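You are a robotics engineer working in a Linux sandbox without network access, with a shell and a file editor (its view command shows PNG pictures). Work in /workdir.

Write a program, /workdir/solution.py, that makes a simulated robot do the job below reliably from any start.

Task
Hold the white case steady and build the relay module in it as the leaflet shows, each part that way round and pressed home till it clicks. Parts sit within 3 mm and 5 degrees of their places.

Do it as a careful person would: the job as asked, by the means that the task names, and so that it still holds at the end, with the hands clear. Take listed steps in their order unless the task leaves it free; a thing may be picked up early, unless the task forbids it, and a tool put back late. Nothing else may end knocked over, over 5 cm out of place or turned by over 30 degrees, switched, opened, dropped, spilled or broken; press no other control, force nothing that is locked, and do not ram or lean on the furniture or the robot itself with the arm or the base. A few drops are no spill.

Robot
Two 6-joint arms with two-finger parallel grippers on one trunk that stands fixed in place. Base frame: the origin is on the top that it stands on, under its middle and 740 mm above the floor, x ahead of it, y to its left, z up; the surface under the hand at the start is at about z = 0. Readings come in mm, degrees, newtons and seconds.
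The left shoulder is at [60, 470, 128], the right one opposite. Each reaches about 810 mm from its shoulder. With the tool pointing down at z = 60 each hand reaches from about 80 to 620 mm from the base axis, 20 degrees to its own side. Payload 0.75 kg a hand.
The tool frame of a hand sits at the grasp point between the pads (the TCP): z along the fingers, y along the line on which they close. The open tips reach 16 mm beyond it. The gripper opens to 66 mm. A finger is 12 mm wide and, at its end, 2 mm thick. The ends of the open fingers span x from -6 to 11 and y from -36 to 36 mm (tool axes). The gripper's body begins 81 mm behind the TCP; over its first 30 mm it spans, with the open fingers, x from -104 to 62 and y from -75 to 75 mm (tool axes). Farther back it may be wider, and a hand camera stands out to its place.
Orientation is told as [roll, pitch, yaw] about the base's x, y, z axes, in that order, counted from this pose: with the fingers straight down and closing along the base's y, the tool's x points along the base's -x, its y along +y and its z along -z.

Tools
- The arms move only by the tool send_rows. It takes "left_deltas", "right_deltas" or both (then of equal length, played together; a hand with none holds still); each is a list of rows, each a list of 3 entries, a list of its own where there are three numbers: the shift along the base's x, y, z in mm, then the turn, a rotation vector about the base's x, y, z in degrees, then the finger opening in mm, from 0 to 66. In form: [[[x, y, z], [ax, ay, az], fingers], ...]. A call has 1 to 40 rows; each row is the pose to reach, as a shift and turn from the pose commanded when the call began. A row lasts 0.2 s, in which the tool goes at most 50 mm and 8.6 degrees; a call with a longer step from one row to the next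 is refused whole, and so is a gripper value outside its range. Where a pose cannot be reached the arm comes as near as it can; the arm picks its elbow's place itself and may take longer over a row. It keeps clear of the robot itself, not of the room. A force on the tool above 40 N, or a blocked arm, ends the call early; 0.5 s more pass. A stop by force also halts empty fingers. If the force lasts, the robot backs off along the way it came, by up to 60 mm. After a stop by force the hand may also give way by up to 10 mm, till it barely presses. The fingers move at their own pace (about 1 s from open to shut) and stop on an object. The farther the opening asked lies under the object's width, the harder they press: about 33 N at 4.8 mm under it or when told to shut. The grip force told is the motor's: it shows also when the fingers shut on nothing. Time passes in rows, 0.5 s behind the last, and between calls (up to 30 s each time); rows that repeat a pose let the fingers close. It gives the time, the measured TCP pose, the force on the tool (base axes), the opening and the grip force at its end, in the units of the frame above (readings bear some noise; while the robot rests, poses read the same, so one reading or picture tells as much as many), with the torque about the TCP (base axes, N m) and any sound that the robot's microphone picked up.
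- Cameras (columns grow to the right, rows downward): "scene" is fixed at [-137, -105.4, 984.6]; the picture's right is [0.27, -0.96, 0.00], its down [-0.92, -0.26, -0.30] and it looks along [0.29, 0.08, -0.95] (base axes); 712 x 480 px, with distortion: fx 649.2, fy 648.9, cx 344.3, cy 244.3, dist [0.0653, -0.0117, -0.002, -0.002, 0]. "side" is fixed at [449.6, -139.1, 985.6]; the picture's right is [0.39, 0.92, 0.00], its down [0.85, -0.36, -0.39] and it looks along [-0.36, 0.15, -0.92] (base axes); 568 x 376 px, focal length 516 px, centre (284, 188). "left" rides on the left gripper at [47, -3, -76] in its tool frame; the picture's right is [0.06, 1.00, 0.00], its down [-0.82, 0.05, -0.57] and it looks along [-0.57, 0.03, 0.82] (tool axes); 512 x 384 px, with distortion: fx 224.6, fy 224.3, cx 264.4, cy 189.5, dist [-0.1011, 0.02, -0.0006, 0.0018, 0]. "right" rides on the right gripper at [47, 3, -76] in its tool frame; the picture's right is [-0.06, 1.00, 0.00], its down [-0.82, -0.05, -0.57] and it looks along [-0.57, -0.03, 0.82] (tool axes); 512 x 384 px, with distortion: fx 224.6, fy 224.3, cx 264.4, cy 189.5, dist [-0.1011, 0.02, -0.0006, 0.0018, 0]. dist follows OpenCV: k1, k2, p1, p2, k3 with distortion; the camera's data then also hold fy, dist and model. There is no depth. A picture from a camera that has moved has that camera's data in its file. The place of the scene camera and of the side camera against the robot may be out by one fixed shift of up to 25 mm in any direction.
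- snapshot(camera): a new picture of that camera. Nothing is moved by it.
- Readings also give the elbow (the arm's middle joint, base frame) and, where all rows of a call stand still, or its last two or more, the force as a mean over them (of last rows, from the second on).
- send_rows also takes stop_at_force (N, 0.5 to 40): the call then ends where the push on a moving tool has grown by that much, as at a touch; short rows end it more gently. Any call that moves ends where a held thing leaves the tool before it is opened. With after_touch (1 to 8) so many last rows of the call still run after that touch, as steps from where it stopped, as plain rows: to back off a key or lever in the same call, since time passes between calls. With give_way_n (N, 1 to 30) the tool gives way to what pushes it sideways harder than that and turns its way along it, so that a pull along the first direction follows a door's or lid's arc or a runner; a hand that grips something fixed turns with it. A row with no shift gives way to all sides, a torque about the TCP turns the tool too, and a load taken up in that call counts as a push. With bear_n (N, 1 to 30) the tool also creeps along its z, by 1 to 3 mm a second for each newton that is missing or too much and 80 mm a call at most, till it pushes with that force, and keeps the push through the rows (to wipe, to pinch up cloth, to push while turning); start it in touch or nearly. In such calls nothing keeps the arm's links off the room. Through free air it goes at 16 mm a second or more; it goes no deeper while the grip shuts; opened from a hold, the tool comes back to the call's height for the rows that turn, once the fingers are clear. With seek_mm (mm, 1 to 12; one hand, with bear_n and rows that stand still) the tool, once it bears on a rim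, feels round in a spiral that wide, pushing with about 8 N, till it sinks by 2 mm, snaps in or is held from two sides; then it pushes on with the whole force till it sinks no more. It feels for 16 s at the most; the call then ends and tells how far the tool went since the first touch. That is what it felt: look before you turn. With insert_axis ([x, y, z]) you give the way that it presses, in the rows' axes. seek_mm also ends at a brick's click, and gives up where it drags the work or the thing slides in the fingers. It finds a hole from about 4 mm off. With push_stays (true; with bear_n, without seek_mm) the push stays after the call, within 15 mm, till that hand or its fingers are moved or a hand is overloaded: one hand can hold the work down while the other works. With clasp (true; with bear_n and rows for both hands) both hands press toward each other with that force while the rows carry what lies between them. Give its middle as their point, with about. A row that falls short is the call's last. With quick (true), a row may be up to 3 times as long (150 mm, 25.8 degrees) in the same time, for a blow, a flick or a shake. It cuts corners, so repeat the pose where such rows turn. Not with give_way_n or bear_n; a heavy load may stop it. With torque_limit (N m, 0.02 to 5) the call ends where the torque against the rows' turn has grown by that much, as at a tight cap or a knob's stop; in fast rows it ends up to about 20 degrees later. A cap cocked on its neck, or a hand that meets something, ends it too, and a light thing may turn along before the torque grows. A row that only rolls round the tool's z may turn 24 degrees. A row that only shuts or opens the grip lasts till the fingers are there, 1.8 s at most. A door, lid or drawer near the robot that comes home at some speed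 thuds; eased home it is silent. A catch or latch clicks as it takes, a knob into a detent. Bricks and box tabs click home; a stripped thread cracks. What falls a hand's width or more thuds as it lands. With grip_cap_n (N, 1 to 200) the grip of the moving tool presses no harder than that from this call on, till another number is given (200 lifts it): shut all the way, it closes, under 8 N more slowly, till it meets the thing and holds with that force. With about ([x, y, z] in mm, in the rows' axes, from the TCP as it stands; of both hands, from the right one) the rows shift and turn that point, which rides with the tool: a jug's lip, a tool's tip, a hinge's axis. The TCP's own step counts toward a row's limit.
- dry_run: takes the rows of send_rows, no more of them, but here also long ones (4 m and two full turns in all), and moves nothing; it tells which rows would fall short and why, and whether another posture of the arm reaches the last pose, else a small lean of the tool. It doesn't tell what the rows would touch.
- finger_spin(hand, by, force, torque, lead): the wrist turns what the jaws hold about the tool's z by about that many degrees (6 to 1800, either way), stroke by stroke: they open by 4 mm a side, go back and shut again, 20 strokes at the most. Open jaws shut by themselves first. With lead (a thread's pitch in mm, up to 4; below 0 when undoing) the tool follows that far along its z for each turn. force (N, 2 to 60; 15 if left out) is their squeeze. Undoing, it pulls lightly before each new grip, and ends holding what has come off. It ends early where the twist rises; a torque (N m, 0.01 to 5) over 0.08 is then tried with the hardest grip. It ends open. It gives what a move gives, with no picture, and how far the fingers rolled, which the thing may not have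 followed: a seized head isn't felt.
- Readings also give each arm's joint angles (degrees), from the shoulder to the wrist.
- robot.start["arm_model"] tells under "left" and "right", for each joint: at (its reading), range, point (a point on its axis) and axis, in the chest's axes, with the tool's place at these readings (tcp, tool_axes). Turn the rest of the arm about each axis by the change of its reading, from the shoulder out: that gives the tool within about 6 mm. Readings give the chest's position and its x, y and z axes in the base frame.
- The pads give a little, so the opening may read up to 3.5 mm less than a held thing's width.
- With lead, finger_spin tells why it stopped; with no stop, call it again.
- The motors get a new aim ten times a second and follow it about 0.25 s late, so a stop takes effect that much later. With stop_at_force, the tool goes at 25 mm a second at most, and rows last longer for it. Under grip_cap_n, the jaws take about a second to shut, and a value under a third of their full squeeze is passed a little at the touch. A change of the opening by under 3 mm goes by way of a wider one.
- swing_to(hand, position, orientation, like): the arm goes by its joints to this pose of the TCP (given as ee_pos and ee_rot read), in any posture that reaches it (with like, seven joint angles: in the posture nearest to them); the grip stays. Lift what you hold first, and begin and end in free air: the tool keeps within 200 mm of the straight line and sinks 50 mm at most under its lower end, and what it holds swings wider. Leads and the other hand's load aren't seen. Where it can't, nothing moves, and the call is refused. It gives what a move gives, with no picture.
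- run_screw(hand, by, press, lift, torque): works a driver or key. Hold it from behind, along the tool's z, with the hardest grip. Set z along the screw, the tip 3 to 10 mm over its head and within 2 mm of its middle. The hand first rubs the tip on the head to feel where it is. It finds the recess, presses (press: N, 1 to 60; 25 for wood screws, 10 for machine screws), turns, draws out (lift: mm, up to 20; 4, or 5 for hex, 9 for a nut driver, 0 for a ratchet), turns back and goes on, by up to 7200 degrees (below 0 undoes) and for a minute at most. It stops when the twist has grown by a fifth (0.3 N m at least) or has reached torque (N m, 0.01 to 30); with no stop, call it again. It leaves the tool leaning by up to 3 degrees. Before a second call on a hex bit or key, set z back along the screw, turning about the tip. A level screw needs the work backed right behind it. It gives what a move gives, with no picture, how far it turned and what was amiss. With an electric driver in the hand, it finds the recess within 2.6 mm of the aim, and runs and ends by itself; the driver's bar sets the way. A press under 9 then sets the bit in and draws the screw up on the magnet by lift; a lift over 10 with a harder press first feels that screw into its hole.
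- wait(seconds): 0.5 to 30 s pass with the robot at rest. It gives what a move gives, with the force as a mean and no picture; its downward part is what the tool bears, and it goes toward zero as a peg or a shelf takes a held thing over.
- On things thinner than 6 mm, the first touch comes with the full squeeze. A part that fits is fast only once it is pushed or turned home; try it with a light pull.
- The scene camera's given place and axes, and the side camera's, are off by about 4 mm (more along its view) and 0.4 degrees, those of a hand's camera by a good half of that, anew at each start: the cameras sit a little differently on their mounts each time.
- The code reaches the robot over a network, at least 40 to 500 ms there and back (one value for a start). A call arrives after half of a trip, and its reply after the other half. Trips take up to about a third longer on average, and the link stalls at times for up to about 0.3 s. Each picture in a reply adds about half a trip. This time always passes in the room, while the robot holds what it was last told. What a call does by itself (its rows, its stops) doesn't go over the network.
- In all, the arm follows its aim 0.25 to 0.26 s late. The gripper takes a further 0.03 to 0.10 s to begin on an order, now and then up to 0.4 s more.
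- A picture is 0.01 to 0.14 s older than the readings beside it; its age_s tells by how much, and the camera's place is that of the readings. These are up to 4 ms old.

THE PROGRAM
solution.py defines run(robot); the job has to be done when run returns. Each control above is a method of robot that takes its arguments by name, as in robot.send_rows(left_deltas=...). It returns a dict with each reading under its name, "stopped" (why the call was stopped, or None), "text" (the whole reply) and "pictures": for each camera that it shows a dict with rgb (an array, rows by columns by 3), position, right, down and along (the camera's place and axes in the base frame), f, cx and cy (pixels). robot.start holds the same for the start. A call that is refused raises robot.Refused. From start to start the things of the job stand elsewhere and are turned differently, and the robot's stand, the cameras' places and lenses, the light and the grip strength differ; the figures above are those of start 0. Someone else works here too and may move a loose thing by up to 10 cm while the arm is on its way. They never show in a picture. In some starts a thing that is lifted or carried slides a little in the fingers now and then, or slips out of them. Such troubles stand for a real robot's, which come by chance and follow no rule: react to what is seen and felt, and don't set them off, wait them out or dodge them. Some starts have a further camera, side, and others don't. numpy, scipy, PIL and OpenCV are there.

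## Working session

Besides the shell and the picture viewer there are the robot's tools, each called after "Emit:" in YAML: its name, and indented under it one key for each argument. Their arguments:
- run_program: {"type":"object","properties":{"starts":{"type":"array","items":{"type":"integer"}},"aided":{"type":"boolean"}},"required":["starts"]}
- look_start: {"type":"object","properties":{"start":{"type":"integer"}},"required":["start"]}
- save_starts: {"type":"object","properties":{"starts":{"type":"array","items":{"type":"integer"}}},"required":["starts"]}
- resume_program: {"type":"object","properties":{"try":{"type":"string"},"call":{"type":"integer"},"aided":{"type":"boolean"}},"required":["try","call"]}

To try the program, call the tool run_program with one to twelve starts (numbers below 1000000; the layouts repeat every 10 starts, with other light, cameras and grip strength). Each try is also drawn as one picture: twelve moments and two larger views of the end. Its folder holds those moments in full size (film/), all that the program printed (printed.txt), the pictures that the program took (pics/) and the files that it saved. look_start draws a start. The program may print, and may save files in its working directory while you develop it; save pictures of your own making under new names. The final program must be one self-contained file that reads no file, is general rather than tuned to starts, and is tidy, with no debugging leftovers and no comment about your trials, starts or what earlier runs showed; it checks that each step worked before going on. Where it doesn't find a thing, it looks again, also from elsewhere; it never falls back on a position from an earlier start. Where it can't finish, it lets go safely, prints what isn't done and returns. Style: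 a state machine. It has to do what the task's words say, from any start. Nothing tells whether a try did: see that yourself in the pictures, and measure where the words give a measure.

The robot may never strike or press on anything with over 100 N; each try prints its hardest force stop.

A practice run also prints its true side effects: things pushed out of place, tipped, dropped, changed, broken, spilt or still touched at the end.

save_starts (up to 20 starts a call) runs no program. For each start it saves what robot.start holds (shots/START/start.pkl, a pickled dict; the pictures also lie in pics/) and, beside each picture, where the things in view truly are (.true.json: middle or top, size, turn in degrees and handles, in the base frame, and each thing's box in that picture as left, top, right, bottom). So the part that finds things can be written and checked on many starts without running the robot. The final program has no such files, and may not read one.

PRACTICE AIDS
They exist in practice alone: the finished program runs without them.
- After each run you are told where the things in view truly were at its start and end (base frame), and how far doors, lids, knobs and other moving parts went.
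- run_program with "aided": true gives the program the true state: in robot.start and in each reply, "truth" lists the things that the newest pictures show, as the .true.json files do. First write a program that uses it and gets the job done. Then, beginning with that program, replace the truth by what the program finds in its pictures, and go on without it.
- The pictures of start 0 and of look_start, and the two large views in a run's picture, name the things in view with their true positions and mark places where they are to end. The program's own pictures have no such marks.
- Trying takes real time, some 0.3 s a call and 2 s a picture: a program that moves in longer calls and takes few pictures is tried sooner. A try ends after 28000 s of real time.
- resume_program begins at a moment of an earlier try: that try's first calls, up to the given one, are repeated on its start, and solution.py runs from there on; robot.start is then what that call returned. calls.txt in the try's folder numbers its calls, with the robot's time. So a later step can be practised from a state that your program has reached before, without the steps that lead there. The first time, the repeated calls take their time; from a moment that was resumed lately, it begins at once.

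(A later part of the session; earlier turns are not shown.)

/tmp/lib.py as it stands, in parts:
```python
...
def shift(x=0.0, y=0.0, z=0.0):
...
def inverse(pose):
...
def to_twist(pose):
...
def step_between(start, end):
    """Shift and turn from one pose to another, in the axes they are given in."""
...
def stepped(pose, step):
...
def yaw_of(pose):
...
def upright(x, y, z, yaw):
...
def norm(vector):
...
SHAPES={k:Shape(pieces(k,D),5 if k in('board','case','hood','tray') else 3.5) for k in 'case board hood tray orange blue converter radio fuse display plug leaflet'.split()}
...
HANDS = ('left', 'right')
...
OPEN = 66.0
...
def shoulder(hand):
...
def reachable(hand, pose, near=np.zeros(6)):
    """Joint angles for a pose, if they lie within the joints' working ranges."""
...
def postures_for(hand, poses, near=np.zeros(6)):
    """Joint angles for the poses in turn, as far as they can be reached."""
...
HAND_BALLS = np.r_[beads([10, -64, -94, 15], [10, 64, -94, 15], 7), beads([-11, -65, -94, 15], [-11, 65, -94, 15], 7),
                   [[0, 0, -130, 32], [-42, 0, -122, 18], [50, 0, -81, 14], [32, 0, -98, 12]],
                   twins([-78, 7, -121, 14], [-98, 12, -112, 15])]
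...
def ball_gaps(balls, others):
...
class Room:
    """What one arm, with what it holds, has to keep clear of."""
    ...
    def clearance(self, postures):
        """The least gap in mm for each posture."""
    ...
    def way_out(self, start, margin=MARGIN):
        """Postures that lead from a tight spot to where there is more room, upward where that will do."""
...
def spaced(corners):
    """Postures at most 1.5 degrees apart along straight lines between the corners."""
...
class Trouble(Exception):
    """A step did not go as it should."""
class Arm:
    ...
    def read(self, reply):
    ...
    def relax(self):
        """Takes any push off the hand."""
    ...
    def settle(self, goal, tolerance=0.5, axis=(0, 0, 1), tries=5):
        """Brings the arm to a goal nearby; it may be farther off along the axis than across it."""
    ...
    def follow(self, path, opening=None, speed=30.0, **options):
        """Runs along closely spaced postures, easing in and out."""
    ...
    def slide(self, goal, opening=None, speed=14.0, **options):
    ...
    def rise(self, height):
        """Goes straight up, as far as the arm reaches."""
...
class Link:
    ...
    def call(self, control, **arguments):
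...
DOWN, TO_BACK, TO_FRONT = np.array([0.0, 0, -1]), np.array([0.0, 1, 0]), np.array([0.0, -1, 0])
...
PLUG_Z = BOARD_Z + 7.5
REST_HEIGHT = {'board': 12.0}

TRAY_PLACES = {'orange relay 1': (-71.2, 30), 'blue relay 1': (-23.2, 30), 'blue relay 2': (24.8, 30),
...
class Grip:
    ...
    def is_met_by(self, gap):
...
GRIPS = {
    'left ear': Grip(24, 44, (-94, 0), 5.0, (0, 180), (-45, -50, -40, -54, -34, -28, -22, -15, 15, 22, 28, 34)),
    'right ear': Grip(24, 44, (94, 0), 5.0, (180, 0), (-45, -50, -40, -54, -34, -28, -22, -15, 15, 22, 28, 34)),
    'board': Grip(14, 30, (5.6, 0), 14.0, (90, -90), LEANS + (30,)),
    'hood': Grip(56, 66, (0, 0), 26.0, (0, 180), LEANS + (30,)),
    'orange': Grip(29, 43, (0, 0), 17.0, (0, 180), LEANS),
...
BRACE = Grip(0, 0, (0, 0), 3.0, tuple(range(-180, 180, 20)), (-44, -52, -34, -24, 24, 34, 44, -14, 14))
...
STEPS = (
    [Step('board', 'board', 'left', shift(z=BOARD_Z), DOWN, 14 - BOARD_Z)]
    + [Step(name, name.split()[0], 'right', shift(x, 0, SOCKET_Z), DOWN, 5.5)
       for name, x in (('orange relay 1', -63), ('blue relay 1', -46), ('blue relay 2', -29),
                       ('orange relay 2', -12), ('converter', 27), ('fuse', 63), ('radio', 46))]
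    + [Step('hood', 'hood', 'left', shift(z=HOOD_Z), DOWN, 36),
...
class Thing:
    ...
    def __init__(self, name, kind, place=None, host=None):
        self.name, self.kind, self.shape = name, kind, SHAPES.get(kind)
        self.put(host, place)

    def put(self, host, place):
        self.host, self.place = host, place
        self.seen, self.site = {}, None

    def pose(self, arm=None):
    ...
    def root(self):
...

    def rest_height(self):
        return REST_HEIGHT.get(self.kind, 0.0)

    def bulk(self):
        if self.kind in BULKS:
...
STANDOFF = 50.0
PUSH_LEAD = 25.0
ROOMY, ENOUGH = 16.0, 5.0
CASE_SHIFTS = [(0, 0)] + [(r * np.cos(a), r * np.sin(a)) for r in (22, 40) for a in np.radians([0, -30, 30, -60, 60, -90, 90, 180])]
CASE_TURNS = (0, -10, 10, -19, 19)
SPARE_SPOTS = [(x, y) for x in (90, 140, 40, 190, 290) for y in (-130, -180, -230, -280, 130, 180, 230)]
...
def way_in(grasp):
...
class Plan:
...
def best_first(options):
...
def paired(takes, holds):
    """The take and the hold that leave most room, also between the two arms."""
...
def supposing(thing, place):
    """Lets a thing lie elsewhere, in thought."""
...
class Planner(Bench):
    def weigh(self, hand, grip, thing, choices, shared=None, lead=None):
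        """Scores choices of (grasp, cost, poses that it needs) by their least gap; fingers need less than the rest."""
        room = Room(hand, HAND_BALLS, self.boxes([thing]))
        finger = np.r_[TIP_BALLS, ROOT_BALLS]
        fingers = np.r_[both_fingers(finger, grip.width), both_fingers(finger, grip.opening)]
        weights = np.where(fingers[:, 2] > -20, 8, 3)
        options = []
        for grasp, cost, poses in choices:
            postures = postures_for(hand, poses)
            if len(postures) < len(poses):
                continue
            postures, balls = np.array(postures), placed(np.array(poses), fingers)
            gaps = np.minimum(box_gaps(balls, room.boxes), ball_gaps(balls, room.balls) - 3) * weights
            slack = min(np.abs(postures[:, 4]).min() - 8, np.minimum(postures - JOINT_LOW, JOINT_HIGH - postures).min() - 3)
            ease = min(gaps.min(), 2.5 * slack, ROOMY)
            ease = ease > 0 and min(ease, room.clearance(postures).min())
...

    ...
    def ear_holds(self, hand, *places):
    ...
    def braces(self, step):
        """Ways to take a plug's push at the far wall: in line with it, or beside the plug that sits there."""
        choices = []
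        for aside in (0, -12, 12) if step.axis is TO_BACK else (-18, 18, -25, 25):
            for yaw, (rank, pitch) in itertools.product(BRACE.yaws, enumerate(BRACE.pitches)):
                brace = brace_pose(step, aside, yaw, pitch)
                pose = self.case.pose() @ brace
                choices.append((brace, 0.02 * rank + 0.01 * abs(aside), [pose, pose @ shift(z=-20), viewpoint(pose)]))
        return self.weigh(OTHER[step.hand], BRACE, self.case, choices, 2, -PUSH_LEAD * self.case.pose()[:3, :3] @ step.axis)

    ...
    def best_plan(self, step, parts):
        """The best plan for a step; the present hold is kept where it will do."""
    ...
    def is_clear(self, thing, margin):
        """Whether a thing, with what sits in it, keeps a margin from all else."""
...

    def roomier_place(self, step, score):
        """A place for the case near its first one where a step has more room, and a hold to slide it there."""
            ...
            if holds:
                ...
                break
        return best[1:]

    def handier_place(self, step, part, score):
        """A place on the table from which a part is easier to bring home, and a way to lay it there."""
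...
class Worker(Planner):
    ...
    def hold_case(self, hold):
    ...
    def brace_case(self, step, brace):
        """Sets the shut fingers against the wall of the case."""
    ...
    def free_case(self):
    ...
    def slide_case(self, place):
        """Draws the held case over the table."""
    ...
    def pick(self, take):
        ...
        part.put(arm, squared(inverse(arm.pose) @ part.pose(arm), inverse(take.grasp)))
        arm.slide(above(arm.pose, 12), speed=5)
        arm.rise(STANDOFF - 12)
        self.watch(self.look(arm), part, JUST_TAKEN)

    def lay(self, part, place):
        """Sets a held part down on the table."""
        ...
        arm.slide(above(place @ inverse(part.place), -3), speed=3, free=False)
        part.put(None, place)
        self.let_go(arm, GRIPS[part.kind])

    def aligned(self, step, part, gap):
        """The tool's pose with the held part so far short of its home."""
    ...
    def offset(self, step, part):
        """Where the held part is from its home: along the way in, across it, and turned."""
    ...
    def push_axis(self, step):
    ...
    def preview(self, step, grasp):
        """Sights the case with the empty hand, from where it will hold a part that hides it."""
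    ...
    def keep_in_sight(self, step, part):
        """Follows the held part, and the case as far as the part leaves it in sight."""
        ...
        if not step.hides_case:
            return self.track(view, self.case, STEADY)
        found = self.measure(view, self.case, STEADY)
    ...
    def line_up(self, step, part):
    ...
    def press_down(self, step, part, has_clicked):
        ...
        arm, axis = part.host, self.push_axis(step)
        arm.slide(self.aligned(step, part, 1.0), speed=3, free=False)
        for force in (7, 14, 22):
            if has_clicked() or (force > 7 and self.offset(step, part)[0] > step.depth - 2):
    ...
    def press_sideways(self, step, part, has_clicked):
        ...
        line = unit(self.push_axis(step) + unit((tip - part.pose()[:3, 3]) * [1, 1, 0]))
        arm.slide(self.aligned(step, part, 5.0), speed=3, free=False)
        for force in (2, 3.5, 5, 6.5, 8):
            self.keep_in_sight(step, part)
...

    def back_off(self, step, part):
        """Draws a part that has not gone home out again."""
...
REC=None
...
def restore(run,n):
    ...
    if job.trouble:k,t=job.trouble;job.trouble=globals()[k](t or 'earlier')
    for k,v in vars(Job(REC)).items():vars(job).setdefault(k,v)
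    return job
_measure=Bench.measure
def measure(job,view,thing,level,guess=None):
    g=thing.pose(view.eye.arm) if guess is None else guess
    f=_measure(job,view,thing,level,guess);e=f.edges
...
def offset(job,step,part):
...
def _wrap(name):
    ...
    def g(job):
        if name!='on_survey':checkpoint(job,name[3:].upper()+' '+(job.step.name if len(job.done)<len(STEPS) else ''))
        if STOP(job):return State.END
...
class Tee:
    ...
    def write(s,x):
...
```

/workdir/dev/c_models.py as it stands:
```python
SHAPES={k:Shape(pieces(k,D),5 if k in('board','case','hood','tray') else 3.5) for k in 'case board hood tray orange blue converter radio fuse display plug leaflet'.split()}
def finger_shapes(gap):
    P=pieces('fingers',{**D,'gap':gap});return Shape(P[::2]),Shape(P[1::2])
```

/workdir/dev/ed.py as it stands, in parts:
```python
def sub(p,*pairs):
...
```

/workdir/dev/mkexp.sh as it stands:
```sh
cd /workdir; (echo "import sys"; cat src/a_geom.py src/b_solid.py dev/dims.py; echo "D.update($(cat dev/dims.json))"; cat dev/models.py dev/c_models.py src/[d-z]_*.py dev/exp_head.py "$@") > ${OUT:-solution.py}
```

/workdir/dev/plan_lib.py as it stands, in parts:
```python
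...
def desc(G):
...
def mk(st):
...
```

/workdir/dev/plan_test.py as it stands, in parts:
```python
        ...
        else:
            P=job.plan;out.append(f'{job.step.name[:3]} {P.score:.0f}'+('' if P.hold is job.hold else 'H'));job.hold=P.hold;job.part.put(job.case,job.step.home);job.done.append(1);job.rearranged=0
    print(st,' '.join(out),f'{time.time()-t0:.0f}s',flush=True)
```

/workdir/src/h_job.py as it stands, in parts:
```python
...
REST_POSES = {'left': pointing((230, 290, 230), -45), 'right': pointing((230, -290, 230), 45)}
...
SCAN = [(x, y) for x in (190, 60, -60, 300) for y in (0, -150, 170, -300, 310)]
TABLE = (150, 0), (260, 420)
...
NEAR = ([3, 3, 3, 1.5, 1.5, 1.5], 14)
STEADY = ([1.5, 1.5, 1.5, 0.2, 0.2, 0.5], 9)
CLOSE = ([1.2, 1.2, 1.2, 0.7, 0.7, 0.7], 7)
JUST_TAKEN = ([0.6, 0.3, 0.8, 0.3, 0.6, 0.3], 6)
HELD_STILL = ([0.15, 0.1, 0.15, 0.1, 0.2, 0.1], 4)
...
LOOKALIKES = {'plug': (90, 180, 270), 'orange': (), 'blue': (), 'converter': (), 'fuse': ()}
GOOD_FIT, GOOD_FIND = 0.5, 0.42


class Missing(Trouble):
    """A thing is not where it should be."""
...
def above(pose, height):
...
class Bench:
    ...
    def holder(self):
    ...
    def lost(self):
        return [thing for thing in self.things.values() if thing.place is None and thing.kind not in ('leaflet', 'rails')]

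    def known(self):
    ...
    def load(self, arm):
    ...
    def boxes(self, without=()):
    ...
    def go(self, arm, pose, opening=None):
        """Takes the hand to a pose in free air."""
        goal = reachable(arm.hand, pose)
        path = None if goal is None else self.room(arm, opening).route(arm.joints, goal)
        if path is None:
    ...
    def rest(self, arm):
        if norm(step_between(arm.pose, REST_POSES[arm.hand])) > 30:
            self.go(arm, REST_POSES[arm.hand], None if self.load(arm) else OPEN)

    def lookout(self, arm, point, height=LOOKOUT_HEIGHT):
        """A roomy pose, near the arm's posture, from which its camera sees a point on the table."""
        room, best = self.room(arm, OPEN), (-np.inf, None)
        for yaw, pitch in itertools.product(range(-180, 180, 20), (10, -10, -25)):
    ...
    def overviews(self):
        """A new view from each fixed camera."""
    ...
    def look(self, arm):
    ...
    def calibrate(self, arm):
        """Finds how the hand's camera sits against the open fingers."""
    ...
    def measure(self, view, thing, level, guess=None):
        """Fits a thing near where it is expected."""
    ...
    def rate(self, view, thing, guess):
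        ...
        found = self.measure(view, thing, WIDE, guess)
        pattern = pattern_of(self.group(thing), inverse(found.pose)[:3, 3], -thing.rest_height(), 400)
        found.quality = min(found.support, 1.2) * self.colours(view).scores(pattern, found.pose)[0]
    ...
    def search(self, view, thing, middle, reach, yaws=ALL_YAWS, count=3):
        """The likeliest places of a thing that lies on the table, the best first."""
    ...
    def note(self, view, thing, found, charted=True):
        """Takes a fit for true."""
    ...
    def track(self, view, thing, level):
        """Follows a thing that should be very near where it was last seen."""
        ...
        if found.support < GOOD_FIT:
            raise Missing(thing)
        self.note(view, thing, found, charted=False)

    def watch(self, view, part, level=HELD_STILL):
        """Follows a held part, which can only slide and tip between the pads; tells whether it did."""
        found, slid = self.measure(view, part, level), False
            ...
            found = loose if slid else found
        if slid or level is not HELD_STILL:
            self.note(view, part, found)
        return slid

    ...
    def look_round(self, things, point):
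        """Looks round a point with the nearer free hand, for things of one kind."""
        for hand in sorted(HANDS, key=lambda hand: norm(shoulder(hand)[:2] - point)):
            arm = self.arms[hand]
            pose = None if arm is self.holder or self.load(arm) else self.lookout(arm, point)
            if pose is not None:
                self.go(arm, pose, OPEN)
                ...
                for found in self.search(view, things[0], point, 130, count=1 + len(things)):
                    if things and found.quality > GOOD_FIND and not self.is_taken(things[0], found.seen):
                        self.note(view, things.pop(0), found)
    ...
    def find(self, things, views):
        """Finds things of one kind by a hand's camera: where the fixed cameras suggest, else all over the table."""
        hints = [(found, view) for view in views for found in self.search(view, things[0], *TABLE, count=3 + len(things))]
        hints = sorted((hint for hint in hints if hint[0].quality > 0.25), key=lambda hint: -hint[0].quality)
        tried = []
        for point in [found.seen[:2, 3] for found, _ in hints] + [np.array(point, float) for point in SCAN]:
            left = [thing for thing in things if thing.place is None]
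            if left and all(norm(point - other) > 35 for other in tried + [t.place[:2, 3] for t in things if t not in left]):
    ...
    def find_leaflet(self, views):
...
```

```bash
cd /workdir; cp -r src old/src_3; cat > src/k_job.py <<'EOF'
# ----------------------------------------------------------------------------
# The job, as a state machine.
# ----------------------------------------------------------------------------

State = Enum('State', 'SURVEY FIND CHOOSE MAKE_ROOM RELAY SET_DOWN HOLD PICK BRACE ALIGN PRESS RELEASE RECOVER FINISH END')
TRIES_A_STEP = 10


class Job(Worker):
    """Each state is a method that does its work, checks it, and returns the next state."""

    def __init__(self, robot):
        super().__init__(robot)
        self.state, self.step, self.plan, self.target = State.SURVEY, STEPS[0], Plan(), None
        self.done, self.pressed_again = {}, []
        self.tries = self.misfits = self.rearranged = self.clicks_before = 0
        self.trouble = None

    def run(self):
        while self.state is not State.END:
            try:
                self.state = getattr(self, 'on_' + self.state.name.lower())()
            except Trouble as trouble:
                print(f'{self.state.name}: {trouble}')
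                self.tries, self.trouble = self.tries + 1, trouble
                self.state = State.END if self.tries > TRIES_A_STEP + 4 else State.RECOVER
        undone = [step.name for step in STEPS if step.name not in self.done]
        undone += ['a part that came loose again'] * self.is_any_loose()
        print('Not done: ' + ', '.join(undone) if undone else 'The module is built.')

    @property
    def part(self):
        return self.plan.take.thing

    def has_clicked(self):
        return self.link.clicks > self.clicks_before

    def is_any_loose(self):
        return self.link.clicks - self.link.pops < len(self.done)

    def next_step(self):
        """The leaflet's next step; but where a latch has let go, an earlier one to press home again."""
        done = [step for step in STEPS if step.name in self.done]
        if self.is_any_loose() and not any(map(self.load, self.arms.values())):
            stack = [step for step in done[::-1] if not step.is_sideways]
            open_to_press = stack[:1] + ([step for step in done[::-1] if step.is_sideways] if 'hood' in self.done else stack)
            for step in open_to_press:
                if step.name not in self.pressed_again:
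                    return step
        return next((step for step in STEPS if step.name not in self.done), None)

    def parts_for(self, step):
        """The parts that would do for a step."""
        part = self.done.get(step.name) or self.load(self.arms[step.hand]) or self.things.get(step.name)
        return [part] if part else [plug for plug in self.plugs if not plug.host]

    def clear_hands(self):
        for arm in sorted(self.arms.values(), key=lambda arm: arm is self.holder):
            if arm is self.holder:
                self.free_case()
            self.rest(arm)

    def on_survey(self):
        for arm in self.arms.values():
            self.rest(arm)
            self.calibrate(arm)
        self.find_leaflet(self.overviews())
        return State.FIND

    def on_find(self):
        """Finds whatever has no known place."""
        self.clear_hands()
        views = self.overviews()
        for kind in dict.fromkeys(thing.kind for thing in self.lost()):
            self.find([thing for thing in self.lost() if thing.kind == kind], views)
        board, rails = self.things['board'], self.things['rails']
        if rails.place is None:
            rails.put(None, above(board.pose(), -board.floor))
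        return State.CHOOSE

    def on_choose(self):
        if self.tries > TRIES_A_STEP:
            return State.FINISH
        if self.lost():
            return State.FIND
        step = self.step = self.next_step()
        if step is None:
            return State.FINISH
        if self.berth is None:
            self.berth = self.case.pose().copy()
        parts = self.parts_for(step)
        self.plan = self.best_plan(step, parts)
        if any(self.load(arm) and (arm.hand != step.hand or self.misfits > 2 or self.plan.score < ENOUGH / 3)
               for arm in self.arms.values()):
            return State.SET_DOWN
        if self.plan.score < ENOUGH and self.rearranged < 3 and not isinstance(parts[0].host, Arm):
            self.rearranged += 1
            room = self.room_for([step])
            if room < ENOUGH:
                alike = [other for other in STEPS if other.kind == step.kind and other.name not in self.done]
                self.target = self.roomier_place(alike or [step]) or self.roomier_place([step])
                if self.target:
                    return State.MAKE_ROOM
            if not parts[0].host and room > 2 * self.plan.score:
                self.target = self.handier_place(step, parts[0], self.plan.score)
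                if self.target:
                    return State.RELAY
        if not self.plan.take:
            raise Trouble(f'there is no room to put the {step.name} in')
        return State.HOLD

    def on_make_room(self):
        place, hold = self.target
        self.clear_hands()
        self.hold_case(hold)
        self.slide_case(place)
        return State.CHOOSE

    def on_relay(self):
        place, take = self.target
        self.clear_hands()
        self.pick(take)
        self.lay(take.thing, place)
        return State.CHOOSE

    def on_set_down(self):
        """Lays a part that is badly held on the table, to take it afresh."""
        self.clear_hands()
        for part in filter(None, map(self.load, self.arms.values())):
            self.lay(part, self.spare_place(part))
        self.misfits = 0
        return State.CHOOSE

    def on_hold(self):
        if self.plan.hold is not self.hold:
            self.clear_hands()
            if not self.step.is_sideways:
                self.hold_case(self.plan.hold)
        return State.PICK

    def on_pick(self):
        step, part = self.step, self.part
        self.clicks_before = self.link.clicks
        if step.name in self.done:
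            self.pressed_again.append(step.name)
            if step.is_sideways:
                self.brace_case(step, self.plan.hold)
            self.grasp(self.plan.take)
            part.put(self.arms[step.hand], inverse(self.arms[step.hand].pose) @ part.pose(self.arms[step.hand]))
            return State.PRESS
        if not isinstance(part.host, Arm):
            if step.hides_case:
                self.preview(step, self.plan.take.grasp)
            self.pick(self.plan.take)
        return State.BRACE if step.is_sideways else State.ALIGN

    def on_brace(self):
        self.rest(self.part.host)
        self.brace_case(self.step, self.plan.hold)
        return State.ALIGN

    def on_align(self):
        self.line_up(self.step, self.part)
        return State.PRESS

    def on_press(self):
        step, part = self.step, self.part
        (self.press_sideways if step.is_sideways else self.press_down)(step, part, self.has_clicked)
        self.keep_in_sight(step, part)
        if not (self.has_clicked() or step.name in self.done) or self.offset(step, part)[0] > 4.5:
            self.misfits += 1
            raise Trouble(f'the {part.name} did not click home')
        return State.RELEASE

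    def on_release(self):
        step, part, arm = self.step, self.part, self.part.host
        part.put(self.case, step.home)
        self.done[step.name] = part
        self.tries = self.misfits = self.rearranged = 0
        if not self.is_any_loose():
            self.pressed_again = []
        self.let_go(arm, GRIPS[step.kind])
        self.check_seat(arm, step, part)
        return State.CHOOSE

    def on_recover(self):
        """Takes stock after a trouble: what is still held, and what has to be looked for."""
        self.link.call('wait', seconds=1)
        for arm in self.arms.values():
            part = self.load(arm)
            if part and arm.gap < GRIPS[part.kind].width / 2:
                part.fall()
            elif part and self.done.get(self.step.name) is part:
                return State.RELEASE
        for arm in self.arms.values():
            if arm is not self.holder:
                self.retreat(arm, self.step)
        if self.hold and (self.hold.grip is BRACE or not self.hold.grip.is_met_by(self.holder.gap)):
            self.clear_hands()
        if isinstance(self.trouble, Missing):
            thing = self.trouble.thing
            (thing.root() if self.tries % 2 or thing.host is self.case else thing).astray = True
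        if self.case.astray and not self.done:
            self.berth = None
        return State.CHOOSE

    def on_finish(self):
        if any(map(self.load, self.arms.values())):
            return State.SET_DOWN
        self.clear_hands()
        return State.END


def run(robot):
    Job(robot).run()
EOF
cd dev; cat > /tmp/p1.py <<'EOF'
from ed import sub
sub('src/g_things.py',
("REST_HEIGHT = {'board': 12.0}\n","RAIL_HEIGHT = 12.0\n"),
("""        self.name, self.kind, self.shape = name, kind, SHAPES.get(kind)
""","""        self.name, self.kind, self.shape = name, kind, SHAPES.get(kind)
        self.floor = RAIL_HEIGHT if kind == 'board' else 0.0
"""),
("""        self.seen, self.site = {}, None
""","""        self.seen, self.site, self.astray = {}, None, False

    def fall(self):
        \"\"\"It has left the hand, and has to be looked for below it.\"\"\"
        pose = self.pose()
        self.put(None, upright(*pose[:2, 3], 0, yaw_of(pose)))
        self.floor, self.astray = 0.0, True
"""),
("""    def rest_height(self):
        return REST_HEIGHT.get(self.kind, 0.0)

""",""),
)
sub('src/g_world.py',("thing.rest_height()","thing.floor"))
sub('src/h_job.py',("thing.rest_height()","thing.floor"),
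("""        return [thing for thing in self.things.values() if thing.place is None and thing.kind not in ('leaflet', 'rails')]""",
"""        return [thing for thing in self.things.values()
                if (thing.place is None or thing.astray) and thing.kind not in ('leaflet', 'rails')]"""),
("""        goal = reachable(arm.hand, pose)
        path = None""","""        goal, opening = reachable(arm.hand, pose), None if self.load(arm) else opening
        path = None"""),
("""            self.go(arm, REST_POSES[arm.hand], None if self.load(arm) else OPEN)
""","""            self.go(arm, REST_POSES[arm.hand], OPEN)

    def leave(self, arm, height):
        \"\"\"Takes the hand up; where something is in the way there, to wherever it has more room.\"\"\"
        room = self.room(arm)
        upward = postures_for(arm.hand, [above(arm.pose, rise) for rise in np.arange(6, height, 6)], arm.joints)
        gaps = room.clearance([arm.joints, *upward])
        if gaps.min() > min(gaps[0], 12) - 2:
            arm.rise(height)
        elif len(path := room.way_out(arm.joints)) > 1:
            arm.follow(spaced(path), speed=10)
"""),
("""        room, best = self.room(arm, OPEN), (-np.inf, None)""","""        room, best = self.room(arm, None if self.load(arm) else OPEN), (-np.inf, None)"""),
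("""        if slid or level is not HELD_STILL:
            self.note(view, part, found)
        return slid""","""        if slid or level is not HELD_STILL:
            self.note(view, part, found)
        return found"""),
("can only slide and tip between the pads; tells whether it did.","can only slide and tip between the pads."),
("""        for hand in sorted(HANDS, key=lambda hand: norm(shoulder(hand)[:2] - point)):
            arm = self.arms[hand]
            pose = None if arm is self.holder or self.load(arm) else self.lookout(arm, point)
""","""        for arm in sorted(self.arms.values(), key=lambda arm: (bool(self.load(arm)), norm(shoulder(arm.hand)[:2] - point))):
            pose = self.lookout(arm, point)
"""),
("""                    if things and found.quality > GOOD_FIND and not""","""                    if things and found.quality > SURE_FIND.get(things[0].kind, GOOD_FIND) and not"""),
("GOOD_FIT, GOOD_FIND = 0.5, 0.42\n","GOOD_FIT, GOOD_FIND = 0.5, 0.42\nSURE_FIND = {'plug': 0.58}\n"),
("""        hints = [(found, view) for view in views for found in self.search(view, things[0], *TABLE, count=3 + len(things))]
        hints = sorted((hint for hint in hints if hint[0].quality > 0.25), key=lambda hint: -hint[0].quality)
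        tried = []
        for point in [found.seen[:2, 3] for found, _ in hints] + [np.array(point, float) for point in SCAN]:
""","""        points = [(0.5, thing.pose()[:2, 3]) for thing in things if thing.place is not None]
        for thing in things:
            thing.put(None, None)
        hints = [(found, view) for view in views for found in self.search(view, things[0], *TABLE, count=3 + len(things))]
        points += [(found.quality, found.seen[:2, 3]) for found, _ in hints] + [(0.25, np.array(spot, float)) for spot in SCAN]
        tried = []
        for point in [point for quality, point in sorted(points, key=lambda pair: -pair[0]) if quality >= 0.25]:
"""),
)
sub('src/i_plan.py',
("def weigh(self, hand, grip, thing, choices, shared=None, lead=None):","def weigh(self, hand, grip, thing, choices, shared=None, lead=None, boxes=()):"),
("room = Room(hand, HAND_BALLS, self.boxes([thing]))","room = Room(hand, HAND_BALLS, [*self.boxes([thing]), *boxes])"),
("""        choices = []
        for aside in""","""        case, plug, choices = self.case.pose(), SHAPES['plug'], []
        plugs = [(case @ other.home, plug.low, plug.high) for other in STEPS if other.axis is TO_BACK]
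        for aside in"""),
("pose = self.case.pose() @ brace","pose = case @ brace"),
("choices, 2, -PUSH_LEAD * self.case.pose()[:3, :3] @ step.axis)","choices, 2, -PUSH_LEAD * case[:3, :3] @ step.axis,\n                          plugs if step.axis is TO_FRONT else ())"),
)
s=open('/workdir/src/i_plan.py').read()
a=s.index("    def roomier_place(");b=s.index("    def handier_place(")
s=s[:a]+'''    def room_for(self, steps, floor=0.0):
        """The least score that the case's place allows the steps; it stops counting at a floor."""
        least = ROOMY
        for step in steps:
            takes = self.takes(step) if least > floor else []
            least = min(least, paired(takes, self.holds(step)).score if takes and takes[0].score > floor else 0)
        return least

    def roomier_place(self, steps):
        """A place for the case near its first one where the steps have more room, and a hold to slide it there."""
        here, best, most = self.case.pose(), None, max(1.5 * self.room_for(steps), ENOUGH / 2)
        places = [stepped(self.berth, np.array([x, y, 0, 0, 0, yaw])) for x, y in CASE_SHIFTS for yaw in CASE_TURNS]
        for place in sorted(places, key=lambda place: norm(step_between(here, place) * [1, 1, 1, 1, 1, 1.8])):
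            with supposing(self.case, place):
                score = self.room_for(steps, most) if self.is_clear(self.case, 10) else 0
            holds = score > most and best_first(self.ear_holds('left', here, place) + self.ear_holds('right', here, place))
            if holds:
                best, most = (place, holds[0]), 1.2 * score
            if most > 2 * ENOUGH:
                break
        return best

    def spare_place(self, part):
        """A clear place on the table where the hand can lay what it holds."""
        hand, grasp, grip = part.host.hand, inverse(part.place), GRIPS[part.kind]
        places = [upright(*spot, 0, yaw) for spot in SPARE_SPOTS for yaw in range(0, 360, 30)]
        best, most = None, 0.0
        for place in sorted(places, key=lambda place: norm(step_between(part.pose(), place))):
            with supposing(part, place):
                options = self.is_clear(part, 25) and self.weigh(hand, grip, part, [(grasp, 0, way_in(place @ grasp))])
            if options and options[0].score > most + 1:
                best, most = place, options[0].score
        if best is None:
            raise Trouble(f'there is no room to lay the {part.name} down')
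        return best

'''+s[b:]
s=s.replace("""                break
        return best[1:]
""","""                break
        return best[2] and best[1:]
""")
open('/workdir/src/i_plan.py','w').write(s)
sub('src/j_work.py',
("""        arm.slide(above(arm.pose, 12), speed=5)
        arm.rise(STANDOFF - 12)
        self.watch(self.look(arm), part, JUST_TAKEN)
""","""        arm.slide(above(arm.pose, 12), speed=5)
        self.leave(arm, STANDOFF - 12)
        self.watch(self.look(arm), part, JUST_TAKEN)
"""),
("""        part.put(None, place)
        self.let_go""","""        part.put(None, place)
        part.floor = 0.0
        self.let_go"""),
("""            raise Missing(thing)

    def let_go""","""            raise Missing(thing)

    def let_go"""),
("""        return self.track(view, self.case, STEADY)""","""        return self.track(view, self.case, STEADY)"""),
("""        arm.slide(self.aligned(step, part, 1.0), speed=3, free=False)
""","""        if self.offset(step, part)[0] > 3:
            arm.slide(self.aligned(step, part, 1.0), speed=3, free=False)
"""),
("""        arm.slide(self.aligned(step, part, 5.0), speed=3, free=False)
""","""        if self.offset(step, part)[0] > 6:
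            arm.slide(self.aligned(step, part, 5.0), speed=3, free=False)
"""),
)
s=open('/workdir/src/j_work.py').read()
a=s.index("    def back_off(")
s=s[:a]+'''    def check_seat(self, arm, step, part):
        """Looks whether a part that was let go sits in its place; if not, it counts as loose."""
        view = self.look(arm)
        self.track(view, self.case, NEAR)
        found = self.measure(view, part, CLOSE)
        error = step_between(self.case.pose(arm) @ step.home, found.seen)
        if found.support > GOOD_FIT and (norm(error[:3]) > 3 or norm(error[3:]) > 5):
            print(f'the {part.name} does not seem to sit right')

    def retreat(self, arm, step):
        """Takes a hand away from whatever it touches; a part that has not gone home is drawn out again."""
        part = self.load(arm)
        arm.relax()
        if not part:
            arm.grip(min(arm.gap + 14, OPEN))
        elif self.case.place is not None:
            gap, across, _ = self.offset(step, part)
            if -5 < gap < step.depth + 6 and norm(across) < 15:
                goal = shift(*self.push_axis(step) * (gap - step.depth - 8)) @ arm.pose
                arm.slide(goal, speed=4, free=False)
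                arm.settle(goal, 2.0, tries=3)
        self.leave(arm, min(STANDOFF, 130 - arm.pose[2, 3]))
'''
open('/workdir/src/j_work.py','w').write(s)
sub('dev/exp_head.py',("(job.step.name if len(job.done)<len(STEPS) else '')","(job.step.name if job.step else '')"),
("""    for k,v in vars(Job(REC)).items():vars(job).setdefault(k,v)
""","""    for k,v in vars(Job(REC)).items():vars(job).setdefault(k,v)
    if isinstance(job.done,list):
        job.done={n:next(t for t in job.things.values() if t.host is job.case and np.allclose(t.place,s.home)) for n,s in zip(job.done,STEPS)};job.step=STEPS[min(len(job.done),13)]
    for t in job.things.values():vars(t).setdefault('astray',False);vars(t).setdefault('floor',12. if t.kind=='board' else 0.)
"""))
sub('dev/plan_test.py',("job.done.append(1)","job.done[job.step.name]=job.part;job.link.clicks+=1"))
EOF
PYTHONPATH=. python3 /tmp/p1.py && OUT=/tmp/lib.py sh mkexp.sh && (timeout 500 python3 plan_test.py "range(0,5)" & timeout 500 python3 plan_test.py "range(5,10)"; wait)
```

```text
0 boa 12H ora 13H blu 13 blu 16 ora 16 con 16 fus 16 rad 16 hoo 14H dis 16H fro 8H fro 11H bac 12H bac 8H 10s
5 boa 12H ora 13H blu 13 blu 14 ora 14 con 14 fus 14 rad 14 hoo 15H dis 16H fro 9H ROOM[ 20.  35. -19.] left 15 fro 15H bac 13H bac 13H 74s
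6 boa 12H ora 11H blu 12 blu 12 ora 12 con 13 fus 13 rad 13 hoo 15H dis 16H fro 11H fro 16H bac 12H bac 10H 10s
7 ROOM[  0.   0. -10.] left 16 boa 14H ora 13H blu 13 blu 14 ora 14 con 14 fus 14 rad 14 hoo 16H dis 16H ROOM[0. 0. 0.] left 16 fro 14H fro 14H bac 13H RELAY[  90. -130.  -82.] 12 bac 12H 28s
8 boa 12H ora 12H blu 13 blu 13 ora 13 con 14 fus 15 rad 15 hoo 15H dis 16H fro 11H fro 12H bac 13H bac 7H 10s
9 boa 14H ora 12H blu 13 blu 13 ora 14 con 15 fus 15 rad 15 hoo 16H dis 16H fro 16H fro 8H bac 13H bac 13H 6s
1 boa 13H ora 13H blu 13 blu 13 ora 14 con 14 fus 14 rad 14 hoo 13H dis 16H ROOM[40.  0. 10.] right 15 fro 8H fro 8H bac 13H ROOM[ 35.  20. -19.] left 15 bac 11H 135s
2 boa 13H ora 13H blu 13 blu 14 ora 14 con 14 fus 14 rad 14 hoo 14H dis 16H fro 15H fro 16H ROOM[  0.   0. -10.] left 16 bac 12H bac 9H 15s
3 ROOM[  0.   0. -10.] left 16 boa 13H ora 13H blu 13 blu 14 ora 14 con 14 fus 14 rad 14 hoo 14H dis 16H fro 16H fro 16H bac 12H bac 7H 7s
4 boa 15H ora 13H blu 13 blu 16 ora 16 con 16 fus 16 rad 16 hoo 16H dis 16H ROOM[ 22.   0. -10.] right 16 fro 10H fro 16H bac 12H RELAY[  40. -130.  -69.] 12 bac 10H 77s
```

```bash
cd /workdir/dev; cat > /tmp/q.py <<'EOF'
exec(open('plan_lib.py').read())
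for st in (3,7,5,9):
    job=mk(st);step=STEPS[0];job.berth=job.case.pose().copy()
    takes=job.takes(step,job.things['board']);t0=job.takes(step);holds=job.holds(step)
    print(st,'board',to_twist(job.things['board'].pose())[[0,1,5]],'takes',[(round(t.score),desc(t.grasp)) for t in takes[:6]],'\n   free',[(round(t.score),desc(t.grasp)) for t in t0[:8]],'\n   holds',[(round(t.score),desc(t.grasp)) for t in holds[:6]])
    P=paired(takes,holds);print('   plan',P.score,P.take and desc(P.take.grasp),P.take and desc(P.hold.grasp),P.take and ball_gaps(P.take.balls,P.hold.balls).min())
    for t in t0[:5]:print('   ',desc(t.grasp),[(desc(h.grasp),round(ball_gaps(t.balls,h.balls).min())) for h in holds[:5]])
EOF
python3 /tmp/q.py
```

```text
3 board [ 45. 249. -95.] takes [(15, 'y90p-18'), (15, 'y-90p-18'), (14, 'y90p-24'), (14, 'y-90p-24'), (14, 'y90p-30'), (14, 'y-90p-30')] 
   free [(16, 'y90p-0'), (16, 'y-90p-0'), (16, 'y90p-6'), (16, 'y-90p-6'), (15, 'y90p-12'), (15, 'y-90p-12'), (15, 'y90p-18'), (15, 'y-90p-18')] 
   holds [(15, 'y180p-28'), (15, 'y180p-22'), (15, 'y180p-15'), (15, 'y180p15'), (15, 'y180p22'), (14, 'y180p28')]
   plan 3.2435254916430045 y90p-30 y0p28 19.37701573778471
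    y90p-0 [('y180p-28', -14), ('y180p-22', -12), ('y180p-15', -20), ('y180p15', -37), ('y180p22', -44)]
    y-90p-0 [('y180p-28', -14), ('y180p-22', -12), ('y180p-15', -20), ('y180p15', -37), ('y180p22', -46)]
    y90p-6 [('y180p-28', -14), ('y180p-22', -12), ('y180p-15', -22), ('y180p15', -40), ('y180p22', -48)]
    y-90p-6 [('y180p-28', -14), ('y180p-22', -12), ('y180p-15', -22), ('y180p15', -40), ('y180p22', -47)]
    y90p-12 [('y180p-28', -13), ('y180p-22', -13), ('y180p-15', -21), ('y180p15', -37), ('y180p22', -44)]
7 board [  55.  269. -105.] takes [(14, 'y-90p-24'), (14, 'y-90p-30'), (13, 'y90p-36'), (13, 'y-90p-36'), (12, 'y90p24'), (11, 'y-90p-18')] 
   free [(16, 'y90p-0'), (16, 'y-90p-0'), (16, 'y90p-6'), (16, 'y-90p-6'), (15, 'y90p-12'), (15, 'y-90p-12'), (15, 'y90p-18'), (15, 'y-90p-18')] 
   holds [(15, 'y180p-28'), (15, 'y180p-22'), (15, 'y180p-15'), (15, 'y180p15'), (15, 'y180p22'), (14, 'y180p28')]
   plan 1.941771033410167 y90p-36 y180p-28 7.661763828335616
    y90p-0 [('y180p-28', -14), ('y180p-22', -12), ('y180p-15', -20), ('y180p15', -37), ('y180p22', -45)]
    y-90p-0 [('y180p-28', -14), ('y180p-22', -12), ('y180p-15', -20), ('y180p15', -37), ('y180p22', -45)]
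    y90p-6 [('y180p-28', -14), ('y180p-22', -12), ('y180p-15', -22), ('y180p15', -40), ('y180p22', -47)]
    y-90p-6 [('y180p-28', -14), ('y180p-22', -12), ('y180p-15', -22), ('y180p15', -40), ('y180p22', -47)]
    y90p-12 [('y180p-28', -13), ('y180p-22', -13), ('y180p-15', -21), ('y180p15', -37), ('y180p22', -44)]
5 board [ 17. 268. -78.] takes [(15, 'y90p-18'), (14, 'y90p-12'), (14, 'y90p-24'), (14, 'y90p-30'), (12, 'y90p-36'), (7, 'y-90p16')] 
   free [(16, 'y90p-0'), (16, 'y-90p-0'), (16, 'y90p-6'), (16, 'y-90p-6'), (15, 'y90p-12'), (15, 'y-90p-12'), (15, 'y90p-18'), (15, 'y-90p-18')] 
   holds [(15, 'y180p-28'), (15, 'y180p-22'), (15, 'y180p-15'), (15, 'y180p15'), (15, 'y180p22'), (15, 'y0p22')]
   plan 12.24 y90p-30 y0p28 19.377015737784774
    y90p-0 [('y180p-28', -14), ('y180p-22', -12), ('y180p-15', -20), ('y180p15', -37), ('y180p22', -47)]
    y-90p-0 [('y180p-28', -14), ('y180p-22', -12), ('y180p-15', -20), ('y180p15', -37), ('y180p22', -46)]
    y90p-6 [('y180p-28', -14), ('y180p-22', -12), ('y180p-15', -22), ('y180p15', -40), ('y180p22', -46)]
    y-90p-6 [('y180p-28', -14), ('y180p-22', -12), ('y180p-15', -22), ('y180p15', -40), ('y180p22', -48)]
    y90p-12 [('y180p-28', -13), ('y180p-22', -13), ('y180p-15', -21), ('y180p15', -37), ('y180p22', -44)]
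9 board [ 50. 249. -98.] takes [(15, 'y-90p-18'), (14, 'y90p-24'), (14, 'y-90p-24'), (14, 'y90p-30'), (14, 'y-90p-30'), (13, 'y90p-18')] 
   free [(16, 'y90p-0'), (16, 'y-90p-0'), (16, 'y90p-6'), (16, 'y-90p-6'), (15, 'y90p-12'), (15, 'y-90p-12'), (15, 'y90p-18'), (15, 'y-90p-18')] 
   holds [(16, 'y180p-45'), (16, 'y180p-50'), (16, 'y180p-40'), (15, 'y0p-34'), (15, 'y180p-34'), (15, 'y0p-28')]
   plan 14.4144 y-90p-18 y180p-50 23.929816549395824
    y90p-0 [('y180p-45', 10), ('y180p-50', 23), ('y180p-40', -4), ('y0p-34', -48), ('y180p-34', -17)]
    y-90p-0 [('y180p-45', 10), ('y180p-50', 23), ('y180p-40', -4), ('y0p-34', -45), ('y180p-34', -17)]
    y90p-6 [('y180p-45', 11), ('y180p-50', 24), ('y180p-40', -2), ('y0p-34', -42), ('y180p-34', -16)]
    y-90p-6 [('y180p-45', 11), ('y180p-50', 24), ('y180p-40', -2), ('y0p-34', -49), ('y180p-34', -16)]
    y90p-12 [('y180p-45', 10), ('y180p-50', 24), ('y180p-40', -3), ('y0p-34', -36), ('y180p-34', -15)]
```

```bash
cd /workdir/dev; cat > e10.py <<'EOF'
def main(r):
    job=restore('027_start22',483);print('state',job.state,list(job.done));job.state=State.CHOOSE;job.link.clicks=len(job.done);job.link.pops=0;job.run()
EOF
sh mkexp.sh dev/e10.py; grep -n "^CK" /workdir/runs/027_start22*/trace.txt | tail -22
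```

```text
431:CK 449 (449) RECOVER back plug 1 893s
432:CK 454 (454) CHOOSE back plug 1 897s
434:CK 454 (454) FIND back plug 1 897s
445:CK 459 (459) CHOOSE back plug 1 922s
447:CK 459 (459) MAKE_ROOM back plug 1 927s
452:CK 474 (474) CHOOSE back plug 1 952s
454:CK 474 (474) HOLD back plug 1 952s
455:CK 474 (474) PICK back plug 1 952s
459:CK 483 (483) BRACE back plug 1 964s
462:CK 494 (494) ALIGN back plug 1 980s
480:CK 512 (512) PRESS back plug 1 1012s
486:CK 518 (518) RECOVER back plug 1 1028s
487:CK 520 (520) CHOOSE back plug 1 1032s
489:CK 520 (520) HOLD back plug 1 1033s
492:CK 522 (522) RECOVER back plug 1 1037s
495:CK 524 (524) RECOVER back plug 1 1038s
498:CK 526 (526) RECOVER back plug 1 1039s
501:CK 528 (528) RECOVER back plug 1 1040s
504:CK 530 (530) RECOVER back plug 1 1042s
507:CK 532 (532) FINISH back plug 1 1043s
509:CK 532 (532) FINISH back plug 1 1044s
511:CK 532 (532) FINISH back plug 1 1045s
```

Emit:
resume_program:
  try: "027_start22"
  call: 483

```text
start 22: the program ran to its end; ended at 1500 s after 422 calls; force stops 0; side effects: none; picture: runs/034_start22/film.png
truly, at the start (base frame, mm): white module case middle [181.0, 22.0, 7.0], turned -56.0 degrees; green relay board middle [48.0, 278.0, 28.0], turned -118.0 degrees; orange relay middle [315.0, -244.0, 21.0], turned -125.0 degrees; blue relay middle [261.0, -323.0, 21.0], turned -125.0 degrees; blue relay middle [288.0, -283.0, 21.0], turned -125.0 degrees; orange relay middle [233.0, -362.0, 21.0], turned -125.0 degrees; silver converter module middle [243.0, -243.0, 20.0], turned -125.0 degrees; red radio module middle [268.0, -206.0, 22.0], turned -125.0 degrees; yellow fuse middle [222.0, -274.0, 19.0], turned -125.0 degrees; grey module hood middle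 [224.0, 274.0, 24.0], turned -69.0 degrees; black display middle [187.0, -323.0, 15.0], turned -125.0 degrees; green terminal plug middle [102.0, -156.0, 7.0], turned -121.0 degrees; green terminal plug middle [33.0, -155.0, 7.0], turned -121.0 degrees; green terminal plug middle [66.0, -216.0, 7.0], turned 101.0 degrees; green terminal plug middle [56.0, -278.0, 7.0], turned 55.0 degrees; leaflet middle [465.0, 107.0, 133.0], turned -106.0 degrees
truly, at the end (base frame, mm): white module case middle [207.0, 17.0, 7.0], turned -43.0 degrees; green relay board middle [207.0, 17.0, 24.0], turned -43.0 degrees; grey module hood middle [207.0, 17.0, 34.0], turned -43.0 degrees; black display middle [233.0, -7.0, 61.0], turned -43.0 degrees; green terminal plug middle [201.0, -42.0, 22.0], turned -43.0 degrees; green terminal plug middle [148.0, -228.0, 7.0], turned -29.0 degrees; green terminal plug middle [148.0, 7.0, 22.0], turned -43.0 degrees; parts holder middle [250.0, -288.0, 6.0], turned -125.0 degrees; plate rest middle [48.0, 278.0, 6.0], turned -118.0 degrees; leaflet middle [465.0, 107.0, 133.0], turned -106.0 degrees; carton of type plates middle [580.0, -395.0, 25.0], turned -95.0 degrees; carton of rail clips middle [570.0, 455.0, 28.0], turned -86.0 degrees
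state State.BRACE ['board', 'orange relay 1', 'blue relay 1', 'blue relay 2', 'orange relay 2', 'converter', 'fuse', 'radio', 'hood', 'display', 'front plug 1', 'front plug 2']
PICK: the plug 3 has moved
PRESS: the case is not where it was
ALIGN: the plug 3 would not line up
ALIGN: no free way for the right arm
ALIGN: no free way for the right arm
ALIGN: no free way for the right arm
ALIGN: no free way for the right arm
ALIGN: no free way for the right arm
ALIGN: no free way for the right arm
ALIGN: no free way for the right arm
ALIGN: no free way for the right arm
ALIGN: no free way for the right arm
Not done: back plug 2
real 1090s cpu 121s
```

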